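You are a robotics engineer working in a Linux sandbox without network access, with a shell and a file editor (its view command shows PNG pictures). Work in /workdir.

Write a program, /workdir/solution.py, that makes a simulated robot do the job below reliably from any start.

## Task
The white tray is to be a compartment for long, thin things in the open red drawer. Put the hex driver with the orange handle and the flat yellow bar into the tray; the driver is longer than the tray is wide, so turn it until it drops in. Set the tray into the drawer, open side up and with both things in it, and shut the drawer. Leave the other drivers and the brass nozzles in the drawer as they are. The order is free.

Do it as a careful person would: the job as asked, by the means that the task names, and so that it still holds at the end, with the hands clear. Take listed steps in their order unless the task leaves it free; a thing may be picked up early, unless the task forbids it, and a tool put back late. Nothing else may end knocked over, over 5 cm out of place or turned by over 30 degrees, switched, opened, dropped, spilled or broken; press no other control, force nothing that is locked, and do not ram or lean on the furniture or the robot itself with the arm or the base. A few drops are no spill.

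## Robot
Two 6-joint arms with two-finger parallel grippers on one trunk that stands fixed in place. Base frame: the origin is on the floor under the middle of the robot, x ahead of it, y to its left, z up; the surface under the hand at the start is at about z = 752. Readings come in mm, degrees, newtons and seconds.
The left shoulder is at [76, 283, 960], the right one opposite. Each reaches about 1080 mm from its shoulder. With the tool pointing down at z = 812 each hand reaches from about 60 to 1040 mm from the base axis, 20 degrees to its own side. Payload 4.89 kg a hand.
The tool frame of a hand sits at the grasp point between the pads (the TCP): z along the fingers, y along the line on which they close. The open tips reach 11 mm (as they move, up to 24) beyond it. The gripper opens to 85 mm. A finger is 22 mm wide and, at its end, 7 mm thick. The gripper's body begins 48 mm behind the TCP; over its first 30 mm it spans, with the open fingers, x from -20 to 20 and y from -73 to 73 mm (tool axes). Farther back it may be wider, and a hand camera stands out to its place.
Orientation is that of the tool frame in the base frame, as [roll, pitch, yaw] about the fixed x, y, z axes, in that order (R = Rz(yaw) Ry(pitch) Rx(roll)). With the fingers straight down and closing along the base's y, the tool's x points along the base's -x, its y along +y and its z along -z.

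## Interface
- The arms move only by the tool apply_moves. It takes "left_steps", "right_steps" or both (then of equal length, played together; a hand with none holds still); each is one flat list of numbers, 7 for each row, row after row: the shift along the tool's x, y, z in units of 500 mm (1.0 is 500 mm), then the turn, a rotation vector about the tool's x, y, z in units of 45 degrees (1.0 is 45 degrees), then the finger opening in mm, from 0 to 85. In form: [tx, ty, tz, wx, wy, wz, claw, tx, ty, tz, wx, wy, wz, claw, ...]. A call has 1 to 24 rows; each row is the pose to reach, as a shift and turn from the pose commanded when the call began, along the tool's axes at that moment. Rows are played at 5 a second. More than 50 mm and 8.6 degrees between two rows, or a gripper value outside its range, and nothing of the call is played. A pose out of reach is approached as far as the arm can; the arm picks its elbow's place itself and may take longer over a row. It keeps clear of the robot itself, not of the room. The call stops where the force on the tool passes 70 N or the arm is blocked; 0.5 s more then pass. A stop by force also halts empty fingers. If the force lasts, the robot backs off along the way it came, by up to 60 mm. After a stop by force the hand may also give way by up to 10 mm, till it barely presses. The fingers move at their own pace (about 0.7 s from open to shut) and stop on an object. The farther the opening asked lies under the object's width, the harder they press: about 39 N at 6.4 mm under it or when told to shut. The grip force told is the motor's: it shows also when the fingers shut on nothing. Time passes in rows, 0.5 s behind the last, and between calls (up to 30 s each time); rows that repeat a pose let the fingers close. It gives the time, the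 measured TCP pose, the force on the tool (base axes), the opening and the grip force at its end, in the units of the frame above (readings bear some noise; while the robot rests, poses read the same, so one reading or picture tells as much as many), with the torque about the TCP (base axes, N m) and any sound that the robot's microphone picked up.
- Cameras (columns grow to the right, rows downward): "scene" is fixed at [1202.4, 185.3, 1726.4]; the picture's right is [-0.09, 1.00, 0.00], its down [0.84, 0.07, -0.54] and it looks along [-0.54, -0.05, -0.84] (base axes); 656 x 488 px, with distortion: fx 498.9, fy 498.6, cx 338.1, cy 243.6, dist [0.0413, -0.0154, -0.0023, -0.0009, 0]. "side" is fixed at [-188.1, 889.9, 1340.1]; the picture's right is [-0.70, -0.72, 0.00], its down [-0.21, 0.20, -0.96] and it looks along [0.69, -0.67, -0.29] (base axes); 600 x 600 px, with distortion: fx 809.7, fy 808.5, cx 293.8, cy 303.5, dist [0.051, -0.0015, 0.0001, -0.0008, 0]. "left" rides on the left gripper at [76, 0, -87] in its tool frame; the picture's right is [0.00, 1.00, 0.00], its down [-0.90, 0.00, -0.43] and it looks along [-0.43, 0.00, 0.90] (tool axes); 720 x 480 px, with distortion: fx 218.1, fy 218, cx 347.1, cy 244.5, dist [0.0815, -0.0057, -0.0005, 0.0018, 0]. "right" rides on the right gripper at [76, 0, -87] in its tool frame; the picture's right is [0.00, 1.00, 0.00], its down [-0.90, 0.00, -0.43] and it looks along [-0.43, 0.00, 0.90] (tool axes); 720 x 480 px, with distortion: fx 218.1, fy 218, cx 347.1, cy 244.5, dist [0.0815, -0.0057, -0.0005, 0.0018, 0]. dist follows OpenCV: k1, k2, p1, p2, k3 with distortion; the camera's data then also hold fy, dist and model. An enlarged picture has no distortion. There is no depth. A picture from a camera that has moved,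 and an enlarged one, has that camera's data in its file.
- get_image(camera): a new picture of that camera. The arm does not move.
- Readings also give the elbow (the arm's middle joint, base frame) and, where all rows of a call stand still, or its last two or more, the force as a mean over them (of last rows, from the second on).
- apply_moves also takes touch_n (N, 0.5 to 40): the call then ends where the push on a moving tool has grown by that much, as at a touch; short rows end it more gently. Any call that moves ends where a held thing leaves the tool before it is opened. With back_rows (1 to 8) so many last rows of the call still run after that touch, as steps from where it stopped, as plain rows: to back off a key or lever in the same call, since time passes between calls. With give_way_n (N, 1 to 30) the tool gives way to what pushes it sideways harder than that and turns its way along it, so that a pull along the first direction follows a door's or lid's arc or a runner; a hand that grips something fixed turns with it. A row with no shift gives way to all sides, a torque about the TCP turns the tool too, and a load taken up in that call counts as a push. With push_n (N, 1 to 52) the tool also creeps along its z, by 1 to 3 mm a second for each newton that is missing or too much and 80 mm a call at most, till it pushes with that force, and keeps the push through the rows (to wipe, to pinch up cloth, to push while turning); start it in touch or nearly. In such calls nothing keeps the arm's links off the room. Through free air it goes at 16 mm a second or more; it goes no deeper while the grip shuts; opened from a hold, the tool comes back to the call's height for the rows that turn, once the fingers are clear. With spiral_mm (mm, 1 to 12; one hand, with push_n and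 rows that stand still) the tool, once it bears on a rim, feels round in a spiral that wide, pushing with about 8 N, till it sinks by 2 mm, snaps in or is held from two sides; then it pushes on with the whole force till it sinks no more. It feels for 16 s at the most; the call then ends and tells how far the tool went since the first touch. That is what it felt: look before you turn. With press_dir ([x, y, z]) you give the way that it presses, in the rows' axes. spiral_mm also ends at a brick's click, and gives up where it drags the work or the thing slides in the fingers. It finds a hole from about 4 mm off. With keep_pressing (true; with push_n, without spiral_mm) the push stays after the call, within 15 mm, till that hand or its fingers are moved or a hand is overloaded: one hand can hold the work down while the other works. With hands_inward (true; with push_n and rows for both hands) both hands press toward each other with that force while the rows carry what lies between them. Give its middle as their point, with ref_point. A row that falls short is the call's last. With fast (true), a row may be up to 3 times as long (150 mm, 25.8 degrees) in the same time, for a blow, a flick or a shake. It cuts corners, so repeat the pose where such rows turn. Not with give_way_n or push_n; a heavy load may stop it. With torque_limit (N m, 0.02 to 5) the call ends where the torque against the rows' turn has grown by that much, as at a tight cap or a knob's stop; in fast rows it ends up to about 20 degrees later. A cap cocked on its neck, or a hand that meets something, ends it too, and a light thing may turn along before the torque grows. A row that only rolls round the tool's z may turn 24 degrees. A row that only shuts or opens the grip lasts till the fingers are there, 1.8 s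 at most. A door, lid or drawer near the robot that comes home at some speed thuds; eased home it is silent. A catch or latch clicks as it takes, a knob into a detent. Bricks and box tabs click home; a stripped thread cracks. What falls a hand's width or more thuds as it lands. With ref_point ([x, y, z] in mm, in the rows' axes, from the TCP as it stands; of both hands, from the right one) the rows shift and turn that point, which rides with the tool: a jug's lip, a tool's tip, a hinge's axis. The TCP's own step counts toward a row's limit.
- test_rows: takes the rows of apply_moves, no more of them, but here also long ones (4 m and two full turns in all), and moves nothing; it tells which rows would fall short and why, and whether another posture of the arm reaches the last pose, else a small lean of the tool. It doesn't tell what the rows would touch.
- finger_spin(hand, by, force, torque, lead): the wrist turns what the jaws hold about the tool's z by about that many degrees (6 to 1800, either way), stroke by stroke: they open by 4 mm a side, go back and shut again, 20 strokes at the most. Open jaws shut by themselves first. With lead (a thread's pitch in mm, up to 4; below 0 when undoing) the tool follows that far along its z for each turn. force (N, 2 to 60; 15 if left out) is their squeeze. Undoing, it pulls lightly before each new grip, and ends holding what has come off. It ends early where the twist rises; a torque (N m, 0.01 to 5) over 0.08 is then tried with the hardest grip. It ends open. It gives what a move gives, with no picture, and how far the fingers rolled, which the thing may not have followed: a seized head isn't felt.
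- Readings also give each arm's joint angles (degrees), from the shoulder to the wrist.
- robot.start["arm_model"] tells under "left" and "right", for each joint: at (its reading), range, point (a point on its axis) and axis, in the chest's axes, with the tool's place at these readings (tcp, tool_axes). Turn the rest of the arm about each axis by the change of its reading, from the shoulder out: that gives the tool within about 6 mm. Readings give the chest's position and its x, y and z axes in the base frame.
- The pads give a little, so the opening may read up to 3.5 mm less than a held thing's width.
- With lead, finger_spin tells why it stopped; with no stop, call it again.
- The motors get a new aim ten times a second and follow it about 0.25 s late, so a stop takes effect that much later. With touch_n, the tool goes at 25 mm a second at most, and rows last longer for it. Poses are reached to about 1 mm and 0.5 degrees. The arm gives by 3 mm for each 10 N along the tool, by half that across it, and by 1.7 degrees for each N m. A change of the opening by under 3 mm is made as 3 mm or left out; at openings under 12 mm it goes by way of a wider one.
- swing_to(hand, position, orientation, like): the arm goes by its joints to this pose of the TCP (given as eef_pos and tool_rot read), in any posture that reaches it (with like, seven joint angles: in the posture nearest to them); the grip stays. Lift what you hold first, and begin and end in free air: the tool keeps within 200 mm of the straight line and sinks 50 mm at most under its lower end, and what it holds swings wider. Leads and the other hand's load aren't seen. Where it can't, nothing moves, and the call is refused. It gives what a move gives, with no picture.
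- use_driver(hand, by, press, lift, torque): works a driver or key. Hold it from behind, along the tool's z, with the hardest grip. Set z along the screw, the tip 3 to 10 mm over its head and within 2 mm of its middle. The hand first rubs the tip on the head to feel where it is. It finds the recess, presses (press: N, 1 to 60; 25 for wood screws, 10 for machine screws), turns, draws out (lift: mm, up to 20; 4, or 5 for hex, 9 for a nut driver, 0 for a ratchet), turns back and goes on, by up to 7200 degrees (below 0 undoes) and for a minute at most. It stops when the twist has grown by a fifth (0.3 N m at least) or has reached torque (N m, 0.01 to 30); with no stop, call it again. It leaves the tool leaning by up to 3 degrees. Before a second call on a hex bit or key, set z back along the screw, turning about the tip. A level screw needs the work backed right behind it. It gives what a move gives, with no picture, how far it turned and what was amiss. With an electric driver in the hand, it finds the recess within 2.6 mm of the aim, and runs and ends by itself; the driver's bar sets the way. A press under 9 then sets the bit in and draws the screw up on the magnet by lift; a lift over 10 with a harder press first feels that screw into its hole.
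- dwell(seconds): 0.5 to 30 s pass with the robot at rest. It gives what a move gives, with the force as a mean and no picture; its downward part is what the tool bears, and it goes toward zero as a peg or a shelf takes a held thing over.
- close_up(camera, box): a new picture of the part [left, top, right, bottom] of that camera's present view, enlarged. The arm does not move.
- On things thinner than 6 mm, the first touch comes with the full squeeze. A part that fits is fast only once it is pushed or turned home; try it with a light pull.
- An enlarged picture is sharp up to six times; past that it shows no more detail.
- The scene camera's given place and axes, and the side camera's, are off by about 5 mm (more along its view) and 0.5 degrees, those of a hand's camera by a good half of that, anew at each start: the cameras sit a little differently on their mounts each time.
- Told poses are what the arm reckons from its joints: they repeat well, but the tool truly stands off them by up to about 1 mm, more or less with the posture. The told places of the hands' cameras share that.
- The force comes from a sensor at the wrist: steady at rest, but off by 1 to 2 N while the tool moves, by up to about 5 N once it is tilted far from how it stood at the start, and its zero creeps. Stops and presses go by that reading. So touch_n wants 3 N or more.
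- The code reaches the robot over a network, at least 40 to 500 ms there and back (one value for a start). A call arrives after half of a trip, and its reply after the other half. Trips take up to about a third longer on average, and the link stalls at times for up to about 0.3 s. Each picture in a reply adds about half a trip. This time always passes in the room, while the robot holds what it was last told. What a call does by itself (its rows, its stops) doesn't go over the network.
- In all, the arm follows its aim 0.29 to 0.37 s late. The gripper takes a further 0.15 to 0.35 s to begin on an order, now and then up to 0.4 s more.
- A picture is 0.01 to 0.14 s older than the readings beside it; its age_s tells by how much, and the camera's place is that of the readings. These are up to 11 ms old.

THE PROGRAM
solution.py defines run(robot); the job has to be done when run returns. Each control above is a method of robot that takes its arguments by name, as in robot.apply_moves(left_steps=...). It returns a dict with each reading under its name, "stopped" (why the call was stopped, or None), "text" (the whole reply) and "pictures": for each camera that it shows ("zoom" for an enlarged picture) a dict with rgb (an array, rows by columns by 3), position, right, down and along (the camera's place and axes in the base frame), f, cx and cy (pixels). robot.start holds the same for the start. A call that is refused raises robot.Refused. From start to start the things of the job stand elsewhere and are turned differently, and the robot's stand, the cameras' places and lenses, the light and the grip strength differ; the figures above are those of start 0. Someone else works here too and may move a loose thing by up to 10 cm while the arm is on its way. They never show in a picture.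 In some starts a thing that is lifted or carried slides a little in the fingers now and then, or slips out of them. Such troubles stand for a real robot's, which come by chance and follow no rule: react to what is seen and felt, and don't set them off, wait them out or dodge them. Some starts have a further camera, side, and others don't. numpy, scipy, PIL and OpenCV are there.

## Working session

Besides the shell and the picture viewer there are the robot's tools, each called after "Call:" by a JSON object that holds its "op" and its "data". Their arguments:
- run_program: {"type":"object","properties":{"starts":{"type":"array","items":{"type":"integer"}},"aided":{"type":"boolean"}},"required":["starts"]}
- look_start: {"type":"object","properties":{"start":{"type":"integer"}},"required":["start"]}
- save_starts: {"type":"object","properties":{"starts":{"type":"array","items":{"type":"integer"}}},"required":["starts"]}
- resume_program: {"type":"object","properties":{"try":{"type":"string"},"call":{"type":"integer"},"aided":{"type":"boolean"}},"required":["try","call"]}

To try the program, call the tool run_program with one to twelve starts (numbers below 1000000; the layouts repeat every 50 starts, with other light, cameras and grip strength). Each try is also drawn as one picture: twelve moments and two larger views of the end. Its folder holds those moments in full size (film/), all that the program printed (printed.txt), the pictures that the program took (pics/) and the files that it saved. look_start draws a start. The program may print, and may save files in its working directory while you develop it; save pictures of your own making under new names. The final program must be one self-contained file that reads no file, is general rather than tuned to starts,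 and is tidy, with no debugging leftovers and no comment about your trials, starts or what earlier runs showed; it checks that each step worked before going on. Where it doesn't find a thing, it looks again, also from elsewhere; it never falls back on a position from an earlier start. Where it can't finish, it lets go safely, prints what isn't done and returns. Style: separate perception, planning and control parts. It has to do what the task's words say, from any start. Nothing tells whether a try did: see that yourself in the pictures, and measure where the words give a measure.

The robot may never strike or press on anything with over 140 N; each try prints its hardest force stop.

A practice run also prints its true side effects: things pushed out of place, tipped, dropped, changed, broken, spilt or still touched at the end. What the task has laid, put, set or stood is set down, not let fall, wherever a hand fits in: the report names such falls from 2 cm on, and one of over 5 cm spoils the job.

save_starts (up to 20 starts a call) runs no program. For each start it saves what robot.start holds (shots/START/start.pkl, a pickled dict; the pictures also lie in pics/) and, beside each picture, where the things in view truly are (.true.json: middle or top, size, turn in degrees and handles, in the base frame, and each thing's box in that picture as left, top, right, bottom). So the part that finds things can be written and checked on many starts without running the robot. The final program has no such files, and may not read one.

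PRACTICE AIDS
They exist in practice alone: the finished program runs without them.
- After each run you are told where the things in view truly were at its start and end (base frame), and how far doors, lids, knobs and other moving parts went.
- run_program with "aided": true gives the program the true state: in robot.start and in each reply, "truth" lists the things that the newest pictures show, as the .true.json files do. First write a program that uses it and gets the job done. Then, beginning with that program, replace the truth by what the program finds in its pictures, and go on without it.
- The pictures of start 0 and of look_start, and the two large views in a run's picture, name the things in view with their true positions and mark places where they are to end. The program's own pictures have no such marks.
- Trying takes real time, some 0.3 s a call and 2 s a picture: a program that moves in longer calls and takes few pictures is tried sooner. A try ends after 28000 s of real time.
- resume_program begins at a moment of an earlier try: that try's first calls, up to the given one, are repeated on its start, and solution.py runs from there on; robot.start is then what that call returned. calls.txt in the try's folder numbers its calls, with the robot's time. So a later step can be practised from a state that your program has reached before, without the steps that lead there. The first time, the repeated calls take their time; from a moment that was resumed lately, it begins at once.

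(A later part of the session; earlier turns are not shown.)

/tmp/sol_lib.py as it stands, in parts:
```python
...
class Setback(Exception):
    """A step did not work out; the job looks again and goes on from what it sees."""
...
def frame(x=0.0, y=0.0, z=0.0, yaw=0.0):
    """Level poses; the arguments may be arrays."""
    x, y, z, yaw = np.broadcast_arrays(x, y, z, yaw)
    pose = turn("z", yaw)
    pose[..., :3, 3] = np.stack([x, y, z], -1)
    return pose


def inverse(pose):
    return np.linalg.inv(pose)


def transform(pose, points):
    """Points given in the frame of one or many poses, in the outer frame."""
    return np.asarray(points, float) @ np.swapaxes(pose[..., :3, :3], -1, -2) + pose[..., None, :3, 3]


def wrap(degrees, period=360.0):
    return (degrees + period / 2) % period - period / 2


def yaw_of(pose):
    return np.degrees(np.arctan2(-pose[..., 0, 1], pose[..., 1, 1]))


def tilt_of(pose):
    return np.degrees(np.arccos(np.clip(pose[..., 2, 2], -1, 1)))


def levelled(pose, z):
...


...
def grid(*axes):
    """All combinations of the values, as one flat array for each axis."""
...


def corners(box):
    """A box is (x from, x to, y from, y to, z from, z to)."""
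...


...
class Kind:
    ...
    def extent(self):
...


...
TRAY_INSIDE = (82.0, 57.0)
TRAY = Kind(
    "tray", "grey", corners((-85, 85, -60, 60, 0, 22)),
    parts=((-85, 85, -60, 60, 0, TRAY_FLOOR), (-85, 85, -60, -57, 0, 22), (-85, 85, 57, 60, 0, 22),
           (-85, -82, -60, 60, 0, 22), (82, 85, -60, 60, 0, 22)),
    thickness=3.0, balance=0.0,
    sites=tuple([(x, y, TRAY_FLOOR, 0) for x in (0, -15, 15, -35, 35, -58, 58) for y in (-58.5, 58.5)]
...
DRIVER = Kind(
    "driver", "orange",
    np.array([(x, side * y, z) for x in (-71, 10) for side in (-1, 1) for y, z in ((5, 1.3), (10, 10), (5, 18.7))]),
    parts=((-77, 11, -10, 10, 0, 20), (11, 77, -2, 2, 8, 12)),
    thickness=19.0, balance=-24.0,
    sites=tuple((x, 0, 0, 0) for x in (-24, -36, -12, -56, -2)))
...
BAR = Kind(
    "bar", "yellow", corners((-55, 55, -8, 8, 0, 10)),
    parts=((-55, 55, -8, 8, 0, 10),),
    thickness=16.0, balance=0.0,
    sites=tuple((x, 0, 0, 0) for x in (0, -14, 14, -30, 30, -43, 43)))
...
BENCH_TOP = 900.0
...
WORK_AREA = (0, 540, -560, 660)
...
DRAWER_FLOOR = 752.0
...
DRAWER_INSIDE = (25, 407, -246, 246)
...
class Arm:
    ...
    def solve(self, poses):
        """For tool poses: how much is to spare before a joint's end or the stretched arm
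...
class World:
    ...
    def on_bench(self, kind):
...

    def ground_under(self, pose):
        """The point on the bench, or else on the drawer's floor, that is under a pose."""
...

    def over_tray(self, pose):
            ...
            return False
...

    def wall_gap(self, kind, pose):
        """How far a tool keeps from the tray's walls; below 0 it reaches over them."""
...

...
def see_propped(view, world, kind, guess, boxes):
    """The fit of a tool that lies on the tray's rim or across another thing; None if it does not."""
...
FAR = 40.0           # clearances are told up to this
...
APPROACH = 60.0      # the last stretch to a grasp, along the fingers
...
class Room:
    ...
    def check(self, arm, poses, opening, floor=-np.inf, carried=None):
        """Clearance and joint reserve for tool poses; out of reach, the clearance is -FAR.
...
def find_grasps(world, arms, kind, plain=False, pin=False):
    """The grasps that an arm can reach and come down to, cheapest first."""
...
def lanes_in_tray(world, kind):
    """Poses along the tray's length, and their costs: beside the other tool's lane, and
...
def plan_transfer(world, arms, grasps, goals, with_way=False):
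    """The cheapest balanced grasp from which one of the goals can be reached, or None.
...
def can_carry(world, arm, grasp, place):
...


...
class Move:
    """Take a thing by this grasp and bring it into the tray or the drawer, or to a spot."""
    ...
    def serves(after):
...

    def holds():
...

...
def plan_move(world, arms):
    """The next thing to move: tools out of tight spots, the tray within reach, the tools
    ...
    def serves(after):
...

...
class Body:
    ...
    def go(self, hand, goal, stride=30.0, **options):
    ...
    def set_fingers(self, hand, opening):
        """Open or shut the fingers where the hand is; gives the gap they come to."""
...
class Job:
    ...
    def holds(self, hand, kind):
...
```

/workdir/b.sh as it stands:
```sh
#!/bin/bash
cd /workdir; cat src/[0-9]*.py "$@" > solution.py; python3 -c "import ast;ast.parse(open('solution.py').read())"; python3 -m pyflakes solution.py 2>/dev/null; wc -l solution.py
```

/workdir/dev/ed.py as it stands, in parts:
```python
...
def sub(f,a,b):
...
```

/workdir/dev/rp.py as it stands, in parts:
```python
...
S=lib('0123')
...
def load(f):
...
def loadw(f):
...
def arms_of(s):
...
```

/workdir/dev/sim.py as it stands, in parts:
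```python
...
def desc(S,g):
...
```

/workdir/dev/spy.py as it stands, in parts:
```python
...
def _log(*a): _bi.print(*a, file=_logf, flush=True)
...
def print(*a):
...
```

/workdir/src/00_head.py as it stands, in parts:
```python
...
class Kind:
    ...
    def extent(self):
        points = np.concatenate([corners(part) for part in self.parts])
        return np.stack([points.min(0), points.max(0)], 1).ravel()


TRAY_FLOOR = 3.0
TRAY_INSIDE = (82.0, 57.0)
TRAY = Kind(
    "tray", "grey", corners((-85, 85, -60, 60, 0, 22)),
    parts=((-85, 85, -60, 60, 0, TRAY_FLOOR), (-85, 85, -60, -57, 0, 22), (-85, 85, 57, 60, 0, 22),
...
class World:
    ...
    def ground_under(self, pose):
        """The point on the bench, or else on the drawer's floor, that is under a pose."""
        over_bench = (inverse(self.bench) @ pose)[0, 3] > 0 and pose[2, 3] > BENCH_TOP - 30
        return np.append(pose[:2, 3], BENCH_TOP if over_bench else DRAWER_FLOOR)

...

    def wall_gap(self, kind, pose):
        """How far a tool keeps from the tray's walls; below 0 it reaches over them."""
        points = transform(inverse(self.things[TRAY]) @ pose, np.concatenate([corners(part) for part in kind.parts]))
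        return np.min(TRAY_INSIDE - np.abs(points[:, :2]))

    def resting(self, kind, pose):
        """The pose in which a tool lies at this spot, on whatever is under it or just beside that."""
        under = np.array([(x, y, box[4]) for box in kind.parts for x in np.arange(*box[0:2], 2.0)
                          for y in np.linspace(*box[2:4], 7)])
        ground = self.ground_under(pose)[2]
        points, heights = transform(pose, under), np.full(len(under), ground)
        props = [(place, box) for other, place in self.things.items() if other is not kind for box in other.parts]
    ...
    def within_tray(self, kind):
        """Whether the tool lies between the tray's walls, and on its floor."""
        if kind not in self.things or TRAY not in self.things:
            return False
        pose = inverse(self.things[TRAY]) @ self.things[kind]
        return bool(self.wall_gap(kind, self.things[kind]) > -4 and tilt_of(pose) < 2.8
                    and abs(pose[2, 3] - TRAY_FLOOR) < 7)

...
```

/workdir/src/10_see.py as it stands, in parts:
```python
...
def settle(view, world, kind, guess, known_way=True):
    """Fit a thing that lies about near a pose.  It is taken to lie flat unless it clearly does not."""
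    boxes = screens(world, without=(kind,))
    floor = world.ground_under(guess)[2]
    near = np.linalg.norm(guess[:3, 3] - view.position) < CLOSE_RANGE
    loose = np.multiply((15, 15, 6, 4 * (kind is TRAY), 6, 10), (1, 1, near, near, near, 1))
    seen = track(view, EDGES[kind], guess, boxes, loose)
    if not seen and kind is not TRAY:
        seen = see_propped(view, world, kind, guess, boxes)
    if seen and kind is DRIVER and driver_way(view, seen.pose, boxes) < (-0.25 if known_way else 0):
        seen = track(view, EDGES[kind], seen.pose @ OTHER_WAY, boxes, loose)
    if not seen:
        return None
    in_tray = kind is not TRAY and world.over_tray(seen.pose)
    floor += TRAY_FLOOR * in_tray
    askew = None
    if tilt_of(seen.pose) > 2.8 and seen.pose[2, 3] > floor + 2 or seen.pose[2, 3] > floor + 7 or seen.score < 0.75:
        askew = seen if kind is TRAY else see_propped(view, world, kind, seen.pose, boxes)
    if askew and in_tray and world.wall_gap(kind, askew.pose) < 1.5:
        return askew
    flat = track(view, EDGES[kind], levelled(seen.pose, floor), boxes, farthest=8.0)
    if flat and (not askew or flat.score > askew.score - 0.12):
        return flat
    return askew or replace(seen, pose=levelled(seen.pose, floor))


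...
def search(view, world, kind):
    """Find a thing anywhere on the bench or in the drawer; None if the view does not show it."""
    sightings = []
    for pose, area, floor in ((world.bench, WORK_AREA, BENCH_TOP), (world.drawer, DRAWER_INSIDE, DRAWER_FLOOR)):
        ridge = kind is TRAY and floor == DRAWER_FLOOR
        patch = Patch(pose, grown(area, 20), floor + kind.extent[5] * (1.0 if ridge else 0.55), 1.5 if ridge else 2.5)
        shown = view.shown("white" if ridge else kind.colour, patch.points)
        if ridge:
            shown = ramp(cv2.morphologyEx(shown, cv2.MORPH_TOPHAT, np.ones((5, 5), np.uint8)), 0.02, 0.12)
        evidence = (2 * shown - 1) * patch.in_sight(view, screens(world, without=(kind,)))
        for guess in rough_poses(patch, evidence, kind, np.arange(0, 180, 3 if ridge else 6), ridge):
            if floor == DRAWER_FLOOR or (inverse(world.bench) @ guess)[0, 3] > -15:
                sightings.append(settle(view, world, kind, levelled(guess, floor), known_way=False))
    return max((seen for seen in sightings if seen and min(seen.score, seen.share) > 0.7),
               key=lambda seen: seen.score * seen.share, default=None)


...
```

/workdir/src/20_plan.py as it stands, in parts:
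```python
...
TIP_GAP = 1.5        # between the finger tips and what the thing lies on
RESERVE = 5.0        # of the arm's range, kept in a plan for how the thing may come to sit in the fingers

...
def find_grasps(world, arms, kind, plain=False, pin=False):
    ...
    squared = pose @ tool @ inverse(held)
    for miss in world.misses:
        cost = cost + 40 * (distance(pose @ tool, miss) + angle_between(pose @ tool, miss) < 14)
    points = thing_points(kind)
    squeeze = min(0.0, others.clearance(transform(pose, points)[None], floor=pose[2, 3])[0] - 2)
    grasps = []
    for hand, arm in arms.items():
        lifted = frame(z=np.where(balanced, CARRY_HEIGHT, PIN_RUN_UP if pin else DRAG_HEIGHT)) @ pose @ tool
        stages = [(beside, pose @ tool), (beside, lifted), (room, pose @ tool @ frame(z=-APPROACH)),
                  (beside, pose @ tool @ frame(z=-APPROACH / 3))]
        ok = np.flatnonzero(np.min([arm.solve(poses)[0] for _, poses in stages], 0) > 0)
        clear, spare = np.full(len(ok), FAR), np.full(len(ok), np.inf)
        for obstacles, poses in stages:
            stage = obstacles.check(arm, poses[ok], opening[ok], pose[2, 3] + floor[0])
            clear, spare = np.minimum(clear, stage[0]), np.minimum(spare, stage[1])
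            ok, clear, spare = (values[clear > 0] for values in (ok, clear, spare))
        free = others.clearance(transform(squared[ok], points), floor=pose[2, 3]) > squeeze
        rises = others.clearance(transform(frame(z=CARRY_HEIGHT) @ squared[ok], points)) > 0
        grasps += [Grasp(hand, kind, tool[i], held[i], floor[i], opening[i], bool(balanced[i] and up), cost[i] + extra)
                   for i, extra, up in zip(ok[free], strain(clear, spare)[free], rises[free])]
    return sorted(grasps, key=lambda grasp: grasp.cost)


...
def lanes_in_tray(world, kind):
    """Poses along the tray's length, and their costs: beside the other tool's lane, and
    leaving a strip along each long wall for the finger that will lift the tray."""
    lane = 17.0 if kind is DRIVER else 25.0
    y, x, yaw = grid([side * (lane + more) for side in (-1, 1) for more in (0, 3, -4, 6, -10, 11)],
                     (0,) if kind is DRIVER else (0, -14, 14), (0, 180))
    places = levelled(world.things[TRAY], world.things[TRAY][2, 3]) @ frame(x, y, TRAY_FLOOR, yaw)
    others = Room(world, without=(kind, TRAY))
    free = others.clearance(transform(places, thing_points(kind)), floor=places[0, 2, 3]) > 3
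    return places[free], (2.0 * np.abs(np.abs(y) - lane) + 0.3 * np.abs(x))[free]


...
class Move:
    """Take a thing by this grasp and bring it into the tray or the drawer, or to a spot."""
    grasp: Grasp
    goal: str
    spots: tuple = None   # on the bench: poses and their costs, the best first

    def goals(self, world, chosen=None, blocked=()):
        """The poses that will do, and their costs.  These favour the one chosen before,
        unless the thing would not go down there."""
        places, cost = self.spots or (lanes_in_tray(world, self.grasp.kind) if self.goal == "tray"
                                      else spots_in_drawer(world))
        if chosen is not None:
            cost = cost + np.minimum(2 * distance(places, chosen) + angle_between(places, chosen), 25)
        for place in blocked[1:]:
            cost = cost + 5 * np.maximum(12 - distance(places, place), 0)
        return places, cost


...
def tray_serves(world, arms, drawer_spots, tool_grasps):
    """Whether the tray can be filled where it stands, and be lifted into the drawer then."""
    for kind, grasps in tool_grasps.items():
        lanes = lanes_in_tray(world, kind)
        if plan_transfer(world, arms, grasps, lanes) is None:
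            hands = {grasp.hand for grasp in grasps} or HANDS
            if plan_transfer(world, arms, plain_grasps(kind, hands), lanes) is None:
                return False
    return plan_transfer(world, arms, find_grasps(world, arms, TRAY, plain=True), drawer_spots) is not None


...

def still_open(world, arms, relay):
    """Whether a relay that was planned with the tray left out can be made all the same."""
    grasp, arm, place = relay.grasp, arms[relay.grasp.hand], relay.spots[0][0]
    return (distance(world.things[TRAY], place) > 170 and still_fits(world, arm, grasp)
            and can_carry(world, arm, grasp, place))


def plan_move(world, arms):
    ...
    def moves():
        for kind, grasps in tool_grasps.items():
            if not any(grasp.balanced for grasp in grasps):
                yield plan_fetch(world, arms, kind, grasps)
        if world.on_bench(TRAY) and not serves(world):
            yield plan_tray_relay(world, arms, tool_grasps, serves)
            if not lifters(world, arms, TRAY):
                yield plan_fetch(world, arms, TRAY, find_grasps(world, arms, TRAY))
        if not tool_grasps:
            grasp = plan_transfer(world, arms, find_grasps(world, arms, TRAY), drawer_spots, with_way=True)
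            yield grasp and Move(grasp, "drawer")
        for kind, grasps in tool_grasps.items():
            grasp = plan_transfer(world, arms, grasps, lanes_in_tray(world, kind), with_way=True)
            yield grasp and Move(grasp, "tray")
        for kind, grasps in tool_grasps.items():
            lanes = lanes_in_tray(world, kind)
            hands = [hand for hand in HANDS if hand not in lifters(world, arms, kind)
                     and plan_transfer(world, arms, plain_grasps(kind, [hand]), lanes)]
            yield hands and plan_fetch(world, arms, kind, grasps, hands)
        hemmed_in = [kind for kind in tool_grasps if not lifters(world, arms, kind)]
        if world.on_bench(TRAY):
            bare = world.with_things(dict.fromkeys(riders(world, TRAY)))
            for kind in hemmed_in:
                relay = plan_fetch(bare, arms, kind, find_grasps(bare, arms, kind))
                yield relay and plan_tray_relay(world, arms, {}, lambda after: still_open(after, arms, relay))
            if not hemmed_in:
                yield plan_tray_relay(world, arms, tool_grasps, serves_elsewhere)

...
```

View /workdir/runs/019_start410/film.png

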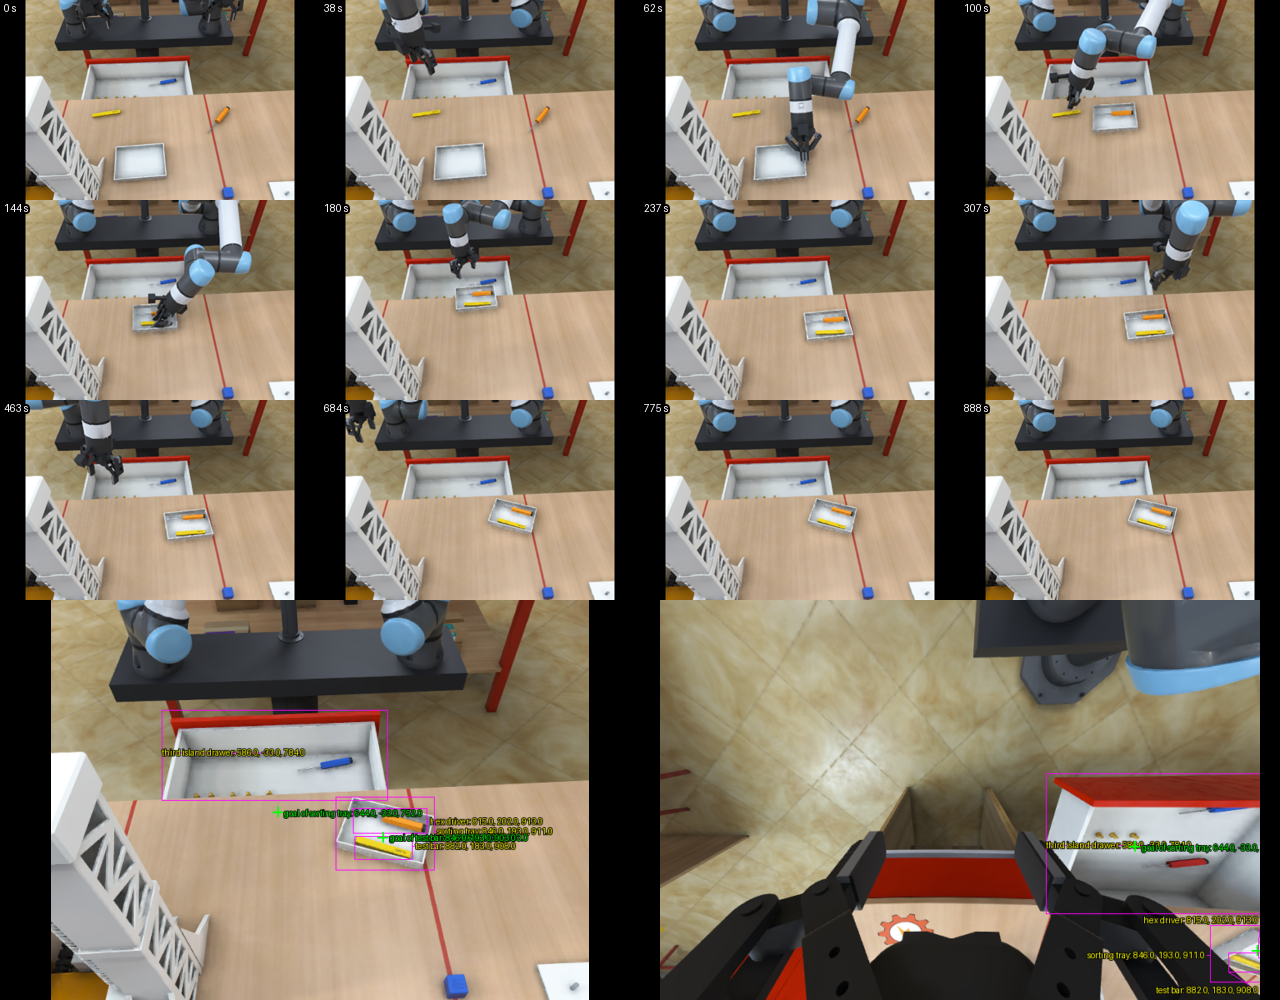

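```bash
cd /workdir/dev && export PYTHONPATH=.:$PYTHONPATH && cat ed.py rp.py fuzz.py && cp ../src/00_head.py /tmp/00_head_old.py && cp ../src/10_see.py /tmp/10_see_old.py && cat t40.py t13.py
```

```text
H,P,L,C,J=['/workdir/src/'+f for f in ('00_head.py','10_see.py','20_plan.py','30_control.py','40_job.py')]
def sub(f,a,b):
    s=open(f).read(); assert s.count(a)==1,(f,s.count(a),a); open(f,'w').write(s.replace(a,b))
def between(f,a,b,new):
    s=open(f).read(); assert s.count(a)==1,(f,s.count(a),a); i=s.index(a); j=s.index(b,i+len(a)) if b else len(s); open(f,'w').write(s[:i]+new+s[j:])
import pickle, glob, sys, cv2, numpy as np
from sim import lib
from dbg import draw
from util import tile
S=lib('0123')
np.set_printoptions(suppress=True,precision=1,linewidth=200)
K={k.name:k for k in (S.TRAY,S.DRIVER,S.BAR)}
def load(f):
    d=pickle.load(open(f,'rb')); d['pic']['rgb']=cv2.imdecode(d['pic']['rgb'],1)
    v=S.View(d['pic']); v.pose=d['pose']; v.spheres=d['spheres']; d['view']=v; d['kind']=K[d['kind']]
    W=d['world']
    if W: d['world']=S.World(W['bench'],W['drawer'],{K[n]:p for n,p in W['things'].items()},W['clutter'],W['contents'])
    return d
def tool_of(d):
    T=np.eye(4); T[:3,1]=d['view'].pose[:3,0]
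    sp=np.array([c for c,r in d['spheres']]); n=len(sp)//2; sp=sp[:n] if np.linalg.norm(sp[0]-d['view'].position)<np.linalg.norm(sp[n]-d['view'].position) else sp[n:]
    m=(len(S.hand_spheres(np.array(20.))[1])-8)//2; y=sp[0]-sp[m]; T[:3,1]=y/np.linalg.norm(y); return T
def err(d,pose):
    k=d['kind']; c=S.transform(pose,[(0,0,k.extent[5]/2)])[0]
    if k.name not in d['truth']: return None
    x=min(d['truth'][k.name],key=lambda x:np.linalg.norm(c-x['centre']))
    return np.r_[(c-x['centre'])@pose[:3,:3],S.wrap(S.yaw_of(pose)-x['yaw'],360 if k is S.DRIVER else 180),S.tilt_of(pose),x['tilt']]
def loadw(f):
    W=pickle.load(open(f,'rb'))
    return S.World(W['bench'],W['drawer'],{K[n]:p for n,p in W['things'].items()},W['clutter'],W['contents'])
def arms_of(s):
    st=pickle.load(open(f'/workdir/shots/{s%50}/start.pkl','rb')); return {h:S.Arm(st,h) for h in S.HANDS}
import sys, time, pickle, traceback, numpy as np
from sim import lib, true_world, desc
S=lib()
np.set_printoptions(suppress=True,precision=0,linewidth=200)
class Body(S.Body):
    def __init__(s,st,arms):
        s.opening={h:85. for h in S.HANDS}; s.reading=st; s.p={h:S.Body.pose(s,h) for h in S.HANDS}; s.g=dict(s.opening); s.arms=arms; s.thick=0; s.rows=0; s.low=99; s.job=None
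    def pose(s,h): return s.p[h]
    def gap(s,h): return s.g[h]
    def play(s,h,poses,**o):
        poses=np.asarray(poses); s.rows+=len(poses)+3
        w=s.job.world
        if s.job.pushing and 'touch_n' in o:
            x=(S.inverse(w.drawer)@poses)[:,0,3]-s.job.pushing[0][0,3]
            if x.max()>w.drawer_gap(): s.p[h]=poses[np.argmax(x>w.drawer_gap())]; return 'touch'
        elif 'touch_n' in o and s.job.floor is not None and poses[-1][2,3]<s.job.floor:
            p=poses[-1].copy(); p[2,3]=s.job.floor; s.p[h]=p; return 'touch'
        if s.arms[h].solve(poses)[0].min()<-6: s.job.log.append('   !! out of reach')
        s.p[h]=poses[-1]; s.g[h]=s.opening[h] or s.thick
class Job(S.Job):
    def __init__(s,st,w):
        s.arms={h:S.Arm(st,h) for h in S.HANDS}; s.body=Body(st,s.arms); s.body.job=s
        class E: mounts={h:S.inverse(s.body.pose(h))@S.Camera(st['pictures'][h]).pose for h in S.HANDS}
        s.eyes=E; s.world=w; s.last_seen={}; s.looks=[]; s.shut=False; s.surveyed=True; s.log=[]; s.pushing=None; s.floor=None; s.moves=0
        s.look_at(S.transform(w.drawer,[(150,0,812)])[0],440); s.survey_bench()
    def survey_bench(s):
        for x,y in s.OVERVIEWS: s.look_at(S.transform(s.world.bench,[(x,y,900)])[0],400)
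        if s.looks: raise S.Stuck('no move')
    def inspect(s,*a): pass
    def forget(s,k): pass
    def check_hold(s,g,held,also=()):
        s.world=S.moved(s.world,g.kind,s.body.pose(g.hand)@S.inverse(held)); return held,None
    def approach(s,g):
        s.body.thick=0 if g.pins else g.kind.thickness; s.floor=None; s.moves+=1; s.log.append('   '+desc(S,g)); super().approach(g)
    def draw_out(s,m):
        s.floor=m.grasp.pick_pose(s.world)[2,3]; super().draw_out(m); s.log[-1]+=f" -> pin {(S.inverse(s.world.bench)@m.spots[0][0])[:2,3]}"
    def lower(s,h,k,goal,slack):
        s.floor=goal[2,3]; return super().lower(h,k,goal,slack)
    def deliver(s,m):
        super().deliver(m); s.log[-1]+=f" -> {m.goal} {(S.inverse(s.world.bench)@s.world.things[m.grasp.kind])[:2,3]}"
    def shut_drawer(s):
        p=S.plan_push(s.world,s.arms); s.pushing=p and [p[1]]; s.body.thick=0; super().shut_drawer()
def layout(seed):
    s=seed%30; w=true_world(S,s); r=np.random.default_rng(seed)
    if seed>=30:
        for k in list(w.things):
            for _ in range(200):
                a,d=r.uniform(0,6.3),r.uniform(0,100); p=S.frame(*(w.things[k][:3,3]+[d*np.cos(a),d*np.sin(a),0]),r.uniform(0,360))
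                pts=S.transform(p,[(x,y,z) for x in np.linspace(*k.extent[:2],24) for y in np.linspace(*k.extent[2:4],9) for z in k.extent[4:]])
                if S.Room(w,without=(k,)).clearance(pts[None],floor=900)[0]>6 and S.transform(S.inverse(w.bench),pts)[:,0].min()>-5 and not (k is not S.TRAY and w.over_tray(p)): w.things[k]=p; break
    return s,w
def one(seed,verbose=False):
    s,w=layout(seed); st=pickle.load(open(f'/workdir/shots/{s}/start.pkl','rb'))
    head=f"{seed} bench {w.bench[:2,3]} "+' '.join(f"{k.name} {(S.inverse(w.bench)@p)[:2,3]} {S.yaw_of(p):.0f}" for k,p in w.things.items())
    t=time.process_time(); log=[]; S.print=lambda *a: log.append('   '+' '.join(a)); ok=False; j=None
    try:
        j=Job(st,w); j.log=log; j.run(); [j.park(h) for h in S.HANDS]; ok=True
    except (S.Stuck,S.Setback) as e: log.append('   FAIL '+str(e))
    except Exception: log.append(traceback.format_exc())
    t=time.process_time()-t
    odd=not ok or any('Setback' in l or '!!' in l for l in log) or t>25 or j.moves>6
    if odd or verbose: print(head,'OK' if ok else 'FAILED',f'cpu {t:.0f}\n'+'\n'.join(list(dict.fromkeys(log))[:12]),flush=True)
    return ok,t,j.moves if j else 0
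if __name__=='__main__':
    a=sys.argv[1:]; v='-v' in a; a=[x for x in a if x!='-v']
    seeds=sum([list(range(*map(int,x.split(':')))) if ':' in x else [int(x)] for x in a],[])
    R=np.array([one(x,v) for x in seeds]); print('ok',int(R[:,0].sum()),'of',len(R),'cpu',R[:,1].mean().round(1),'moves',np.bincount(R[:,2].astype(int)))
from rp import *
import collections, time
c=collections.Counter(); t0=time.time()
for f in sorted(sum((glob.glob(a) for a in sys.argv[1:]),[])):
    d=load(f); v=d['view']; k=d['kind']
    if d['what']=='hand' or k is S.TRAY or k.name not in d['truth']: continue
    r=S.settle(v,d['world'],k,d['guess']) if d['what']=='settle' else S.search(v,d['world'],k)
    e=r and err(d,r.pose); c[d['what'],d['ok'],r is not None]+=1
    if r and (np.abs(e[:3]).max()>7 or e[4]>2.8) or (d['ok'] and not r): print(f.split('runs/')[1][:-4],d['ok'],r and (e,round(float(r.score),2),round(float(r.share),2)))
print(dict(c),time.time()-t0)
from rp import *
import sys
# replay all dumps
import collections
stats=collections.defaultdict(list)
for f in sorted(sum((glob.glob(a) for a in sys.argv[1:]),[])):
    d=load(f); v=d['view']; k=d['kind']
    if d['what']=='settle': r=S.settle(v,d['world'],k,d['guess'])
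    elif d['what']=='search': r=S.search(v,d['world'],k)
    else:
        r=S.see_in_hand(v,k,d['guess']); r=None if r is None else S.Sighting(r)
    e=None if r is None else err(d,r.pose)
    bad=e is not None and (np.abs(e[:3]).max()>3.5 or abs(e[3])>2.5 or abs(e[4]-e[5])>3)
    if (r is None and (d['ok'] or d['what']!='search')) or bad: print(f.split('runs/')[1],'was',d['ok'],'now',e,r and (round(r.score,2),round(r.share,2)), 'dist',int(np.linalg.norm(v.position-d['truth'][k.name][0]['centre'])) if k.name in d['truth'] else None)
    stats[d['what'],k.name].append(np.full(6,np.nan) if e is None else e)
for key,a in sorted(stats.items()):
    a=np.array(a); print(key,len(a),'found',np.isfinite(a[:,0]).sum(),'mean',np.nanmean(a,0)[:4],'sd',np.nanstd(a,0)[:4])
```

```bash
cd /workdir/dev && export PYTHONPATH=.:$PYTHONPATH && python - <<'E'
from ed import *
# --- a tray may jut out over the bench's edge with the tools in it
sub(H,'''        """The point on the bench, or else on the drawer's floor, that is under a pose."""
        over_bench = (inverse(self.bench) @ pose)[0, 3] > 0 and pose[2, 3] > BENCH_TOP - 30
''','''        """The point under a pose, level with the bench or else with the drawer's floor.
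        What lies in the tray may be some way out over the bench's edge."""
        over_bench = (inverse(self.bench) @ pose)[0, 3] > -TRAY_INSIDE[1] and pose[2, 3] > BENCH_TOP - 30
''')
sub(H,'''    def wall_gap(self, kind, pose):
        """How far a tool keeps from the tray's walls; below 0 it reaches over them."""
        points = transform(inverse(self.things[TRAY]) @ pose, np.concatenate([corners(part) for part in kind.parts]))
        return np.min(TRAY_INSIDE - np.abs(points[:, :2]))

    def resting(self, kind, pose):
        """The pose in which a tool lies at this spot, on whatever is under it or just beside that."""
        under = np.array([(x, y, box[4]) for box in kind.parts for x in np.arange(*box[0:2], 2.0)
                          for y in np.linspace(*box[2:4], 7)])
        ground = self.ground_under(pose)[2]
''','''    def wall_gaps(self, kind, pose):
        """How far the points of a tool keep from the tray's walls; below 0 they are not between them."""
        points = transform(inverse(self.things[TRAY]) @ pose, kind.underside)
        return np.min(TRAY_INSIDE - np.abs(points[:, :2]), 1)

    def across_rim(self, kind, pose):
        """Whether a tool at this pose would lie partly inside the tray and partly outside."""
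        if kind is TRAY or TRAY not in self.things or abs((pose - self.things[TRAY])[2, 3]) > 60:
            return False
        gaps = self.wall_gaps(kind, pose)
        return gaps.max() > 4 and gaps.min() < -7

    def resting(self, kind, pose):
        """The pose in which a tool lies at this spot, on whatever is under it or just beside that."""
        under, ground = kind.underside, self.ground_under(pose)[2]
''')
sub(H,'''self.wall_gap(kind, self.things[kind]) > -4''','''self.wall_gaps(kind, self.things[kind]).min() > -4''')
sub(H,'''        return np.stack([points.min(0), points.max(0)], 1).ravel()
''','''        return np.stack([points.min(0), points.max(0)], 1).ravel()

    @property
    def underside(self):
        return np.concatenate([np.stack(grid(np.arange(box[0], box[1] + 1, 2), np.linspace(*box[2:4], 7), box[4]), 1)
                               for box in self.parts])
''')
sub(P,'''    askew = None
    if tilt_of(seen.pose) > 2.8 and seen.pose[2, 3] > floor + 2 or seen.pose[2, 3] > floor + 7 or seen.score < 0.75:
        askew = seen if kind is TRAY else see_propped(view, world, kind, seen.pose, boxes)
    if askew and in_tray and world.wall_gap(kind, askew.pose) < 1.5:
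        return askew
''','''    raised = seen.pose[2, 3] > floor + (2 if tilt_of(seen.pose) > 2.8 else 7)
    askew = None
    if raised or seen.score < 0.75 or world.across_rim(kind, seen.pose):
        askew = seen if kind is TRAY else see_propped(view, world, kind, seen.pose, boxes)
    if askew and (world.across_rim(kind, askew.pose) or in_tray and world.wall_gaps(kind, askew.pose).min() < 1.5):
        return askew
''')
sub(P,'''    sightings = []
    for pose, area, floor in ((world.bench, WORK_AREA, BENCH_TOP), (world.drawer, DRAWER_INSIDE, DRAWER_FLOOR)):
''','''    sightings, grounds = [], [(world.bench, WORK_AREA, BENCH_TOP), (world.drawer, DRAWER_INSIDE, DRAWER_FLOOR)]
    if kind is not TRAY and TRAY in world.things and world.on_bench(TRAY):   # it may jut out over the edge
        grounds.append((levelled(world.things[TRAY], 0), TRAY.extent[:4], BENCH_TOP))
    for pose, area, floor in grounds:
''')
sub(P,'''            if floor == DRAWER_FLOOR or (inverse(world.bench) @ guess)[0, 3] > -15:''','''            if floor == DRAWER_FLOOR or (inverse(world.bench) @ guess)[0, 3] > -15 or world.over_tray(guess):''')
# --- tidying the tray
sub(L,'''RESERVE = 5.0 ''','''LANES = {DRIVER: 17.0, BAR: 25.0}   # how far each tool is to lie from the tray's middle line
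RESERVE = 5.0 ''')
sub(L,'''    lane = 17.0 if kind is DRIVER else 25.0
''','''    lane = LANES[kind]
''')
sub(L,'''def still_open(world, arms, relay):''','''def plan_tidying(world, arms):
    """Bring a tool that has strayed in the tray back to its lane, to make room for the other
    tool or for the fingers.  One that lies too near a wall to be taken is slid away from it."""
    strays = {kind: local for kind, local in world.load().items()
              if abs(abs(local[1, 3]) - LANES[kind]) > 5 or abs(wrap(yaw_of(local), 180)) > 6}
    for kind in strays:
        places, cost = lanes_in_tray(world, kind)
        lanes = places[cost < 10], cost[cost < 10]
        grasp = plan_transfer(world, arms, find_grasps(world, arms, kind), lanes, with_way=True)
        if grasp:
            return Move(grasp, "tray")
    for kind, local in strays.items():
        middle = transform(local, kind.outline).mean(0)[1]
        if abs(middle) > LANES[kind] + 5:
            place = world.things[TRAY] @ frame(y=np.copysign(LANES[kind] - 4, middle) - middle) @ local
            for grasp in find_grasps(world, arms, kind, pin=True)[:20]:
                if can_carry(world, arms[grasp.hand], grasp, place):
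                    return Move(grasp, "tray", (place[None], np.zeros(1)))
    return None


def still_open(world, arms, relay):''')
sub(L,'''        if world.on_bench(TRAY) and not serves(world):
            yield plan_tray_relay''','''        if world.on_bench(TRAY) and not serves(world):
            yield plan_tidying(world, arms)
            yield plan_tray_relay''')
sub(L,'''        for kind, grasps in tool_grasps.items():
            lanes = lanes_in_tray(world, kind)
            hands =''','''        yield plan_tidying(world, arms)
        for kind, grasps in tool_grasps.items():
            lanes = lanes_in_tray(world, kind)
            hands =''')
sub(L,'''    spots: tuple = None   # on the bench: poses and their costs, the best first''','''    spots: tuple = None   # poses and their costs, the best first, if only these will do''')
E
cat sim.py | head -50
cat > t41.py <<'E'
from rp import *
from sim import desc
import time
arms=arms_of(410)
for n in (149,161,192):
    w=loadw(f'../runs/019_start410/w{n}.pkl'); t=time.time()
    print({k.name:(p[:2,3],round(float(S.yaw_of(p)),1)) for k,p in w.load().items()})
    m=S.plan_move(w,arms); print(m and (desc(S,m.grasp),m.goal,m.spots and (S.inverse(w.things[S.TRAY])@m.spots[0][0])[:3,3]),time.time()-t)
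E
python t41.py
```

```text
import sys,time,pickle,glob
import numpy as np
from util import truth, offset
def lib(parts=None):
    import types
    m=types.ModuleType('sol'); sys.modules['sol']=m
    src=''.join(open(f).read() for f in sorted(glob.glob('/workdir/src/[0-9]*.py')) if parts is None or f.split('/')[-1][0] in parts)
    open('/tmp/sol_lib.py','w').write(src)
    exec(compile(src,'/tmp/sol_lib.py','exec'),m.__dict__); return m
def true_world(S,s):
    off=offset(s); w=S.World(); F=S.frame
    w.bench=F(676+off[0],17+off[1]); w.drawer=F(378+off[0],17+off[1])
    for t in truth(s):
        if t['name']=='sorting tray': k=S.TRAY
        elif t['name']=='test bar': k=S.BAR
        elif t['name']=='hex driver' and t['centre'][2]>900: k=S.DRIVER
        else: continue
        w.things[k]=F(*t['centre'][:2],900,t['yaw'])
    O=F(*off)
    w.clutter=[(O@F(x,y,900,a),(-l,l,-b,b,0,30)) for x,y,a,l,b in ((1036,310,0,18,18),(1106,370,25,18,18),(1176,280,50,18,18),(1140,120,30,27,12),(1040,525,0,42,72))]
    w.contents=[(O@F(548,y,752),(-9,9,-9,9,0,22)) for y in (-193,-157,-103,-64,-10)]+[(O@F(456,137,752,-78),(-77,77,-11,11,0,22)),(O@F(647,132,752,-77),(-77,77,-11,11,0,22))]
    return w
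def desc(S,g):
    z=g.tool[:3,2]
    return f"{g.hand} {g.kind.name} tilt {np.degrees(np.arccos(-z[2])):.0f} skew {S.angle_between(g.tool,g.held):.0f} cant {np.degrees(np.arcsin(g.tool[2,1])):.0f} at {(g.tool@S.frame(z=24))[:2,3].round(0)} open {g.opening:.0f} bal {int(g.balanced)} cost {g.cost:.0f}"
def play(S,w,arms,verbose=True):
    log=[]
    for it in range(8):
        if not w.on_bench(S.TRAY) and not w.loose_tools(): return True,log
        t=time.time(); m=S.plan_move(w,arms); dt=time.time()-t
        if not m: log.append('   NO MOVE'); return False,log
        g=m.grasp; arm=arms[g.hand]
        now=S.frame(z=g.lift_height())@g.pick_pose(w)
        place,c=S.best_place(w,arm,g.kind,g.held,m.goals(w),now)
        home=w.bench@S.frame(-150,200*arm.side,1150)@S.TOOL_DOWN
        p0=S.plan_path(S.Room(w),arm,home,g.hover_pose(w),g.opening)
        p=S.plan_carry(w,arm,g,g.held,now,place)
        log.append(f"   {desc(S,g)} -> {m.goal} {place[:2,3].round(0)} yaw {S.yaw_of(place):.0f} c {c:.0f} paths {None if p0 is None else len(p0)} {None if p is None else len(p)} t {dt:.1f}")
        if p is None or p0 is None: return False,log
        w=S.moved(w,g.kind,place)
    return False,log
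if __name__=='__main__':
    S=lib('02')
    for s in map(int,sys.argv[1:]):
        st=pickle.load(open(f'/workdir/shots/{s}/start.pkl','rb'))
        arms={h:S.Arm(st,h) for h in S.HANDS}
        if s==0:
            for h in arms:
                a=arms[h]; print(a.base,a.offsets.round(1),a.upper,a.fore,a.wrist,a.tool)
        ok,log=play(S,true_world(S,s),arms); print(s,ok); print('\n'.join(log),flush=True)
{'driver': (array([-3.1, 32.5]), 177.9), 'bar': (array([  4.2, -36.6]), -3.0)}
('left driver tilt 55 skew 24 cant 0 at [-17.   3.] open 69 bal 1 cost 75', 'tray', None) 0.5957295894622803
{'driver': (array([-2.8, 32.4]), 178.0), 'bar': (array([  4.1, -37.2]), -3.0)}
('left driver tilt 55 skew 24 cant 0 at [-17.   3.] open 69 bal 1 cost 75', 'tray', None) 0.5669903755187988
{'driver': (array([-2.6, 32.4]), 178.0), 'bar': (array([  4.1, -37.3]), -2.9)}
('left driver tilt 55 skew 24 cant 0 at [-17.   3.] open 69 bal 1 cost 75', 'tray', None) 0.5752315521240234
```

```bash
cd /workdir/dev && export PYTHONPATH=.:$PYTHONPATH && python - <<'E'
from ed import *
sub(L,'''        stages = [(beside, pose @ tool), (beside, lifted), (room, pose @ tool @ frame(z=-APPROACH)),
                  (beside, pose @ tool @ frame(z=-APPROACH / 3))]
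        ok = np.flatnonzero(np.min([arm.solve(poses)[0] for _, poses in stages], 0) > 0)
        clear, spare = np.full(len(ok), FAR), np.full(len(ok), np.inf)
        for obstacles, poses in stages:
            stage = obstacles.check(arm, poses[ok], opening[ok], pose[2, 3] + floor[0])
''','''        stages = [(beside, pose @ tool, opening), (beside, lifted, opening),
                  (room, pose @ tool @ frame(z=-APPROACH), opening),
                  (beside, pose @ tool @ frame(z=-APPROACH / 3), opening)]
        ok = np.flatnonzero(np.min([arm.solve(poses)[0] for _, poses, _ in stages], 0) > 0)
        if not pin:   # nor may anything else come between the fingers as they shut
            stages += [(beside, pose @ tool, opening + share * (kind.thickness - opening)) for share in (0.4, 0.8)]
        clear, spare = np.full(len(ok), FAR), np.full(len(ok), np.inf)
        for obstacles, poses, gaps in stages:
            stage = obstacles.check(arm, poses[ok], gaps[ok], pose[2, 3] + floor[0])
''')
sub(L,'''        lanes = places[cost < 10], cost[cost < 10]
        grasp = plan_transfer(world, arms, find_grasps(world, arms, kind), lanes, with_way=True)
''','''        easy = [grasp for grasp in find_grasps(world, arms, kind) if grasp.cost < 60]
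        grasp = plan_transfer(world, arms, easy, (places[cost < 10], cost[cost < 10]), with_way=True)
''')
E
python t41.py; (timeout 500 python t40.py '../runs/016*/d*.pkl' '../runs/019*/d*.pkl' > /tmp/t40.txt 2>&1 &) ; timeout 500 python fuzz.py 0:30 | tail -30; cat /tmp/t40.txt
```

```text
{'driver': (array([-3.1, 32.5]), 177.9), 'bar': (array([  4.2, -36.6]), -3.0)}
('left driver tilt 20 skew 0 cant 0 at [-9.  0.] open 0 bal 0 cost 7', 'tray', array([-3.1, 14.1,  3. ])) 0.9310674667358398
{'driver': (array([-2.8, 32.4]), 178.0), 'bar': (array([  4.1, -37.2]), -3.0)}
('left driver tilt 20 skew 0 cant 0 at [-9.  0.] open 0 bal 0 cost 7', 'tray', array([-2.8, 14.1,  3. ])) 0.8988296985626221
{'driver': (array([-2.6, 32.4]), 178.0), 'bar': (array([  4.1, -37.3]), -2.9)}
('left driver tilt 20 skew 0 cant 0 at [-9.  0.] open 0 bal 0 cost 7', 'tray', array([-2.6, 14.1,  3. ])) 0.869206428527832
ok 30 of 30 cpu 8.6 moves [ 0  0  0 14 15  1]
019_start410/d057_022_search_bar True (array([-1.8,  0.2,  0.8, -0.3, 14.3, 14. ]), 1.0, 0.88)
019_start410/d059_023_search_bar True (array([-1.5, -0.2,  0.3,  2.2, 16.5, 14. ]), 1.0, 1.0)
019_start410/d060_024_settle_bar True (array([-1.3,  0. ,  0.3,  1.1, 15. , 14. ]), 1.0, 1.0)
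019_start410/d062_025_settle_bar True (array([-0.5,  0.3, -0.2,  0.1, 14.4, 14. ]), 1.0, 1.0)
019_start410/d093_040_search_driver True (array([-4.7, -8.1,  0. ,  0.8,  0. ,  0. ]), 0.98, 1.0)
019_start410/d101_044_search_bar True (array([3.4, 8.8, 0. , 0.4, 0. , 0. ]), 0.99, 1.0)
019_start676/d011_010_search_bar True (array([-5.3, 13.9,  0. , -0.5,  0. ,  0. ]), 0.89, 1.0)
019_start676/d086_039_search_driver True (array([-0.9, -9.1,  0. , -0.4,  0. ,  0. ]), 0.96, 0.9)
019_start676/d093_043_search_bar True (array([-3.4,  8.1,  0. , -0.5,  0. ,  0. ]), 0.97, 0.85)
{('search', True, True): 77, ('settle', True, True): 215, ('search', False, False): 30, ('settle', False, False): 6} 177.19747471809387
```

```bash
cd /workdir && cat > dev/stray.py <<'E'

_dropped = []
_rng = np.random.default_rng()
_lower3 = Job.lower
def _lower4(s, hand, kind, goal, *a, **k):
    if kind is not TRAY and kind not in _dropped and s.world.over_tray(goal @ frame(z=20)) and s.holds(hand, kind):
        _dropped.append(kind)
        tray = s.world.things[TRAY]
        y = (inverse(tray) @ s.world.things[kind])[1, 3]
        want = np.copysign(57 - kind.extent[3] - _rng.uniform(1.5, 7), y)
        s.body.go(hand, tray @ frame(0, want - y, -12) @ inverse(tray) @ s.body.pose(hand), 10.0)
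        _log('DROP', kind.name, want)
        s.body.set_fingers(hand, 30); s.body.set_fingers(hand, 0)
        raise Setback('dropped for the test')
    return _lower3(s, hand, kind, goal, *a, **k)
Job.lower = _lower4
E
./b.sh dev/spy.py dev/stray.py
```

```text
2083 solution.py
```

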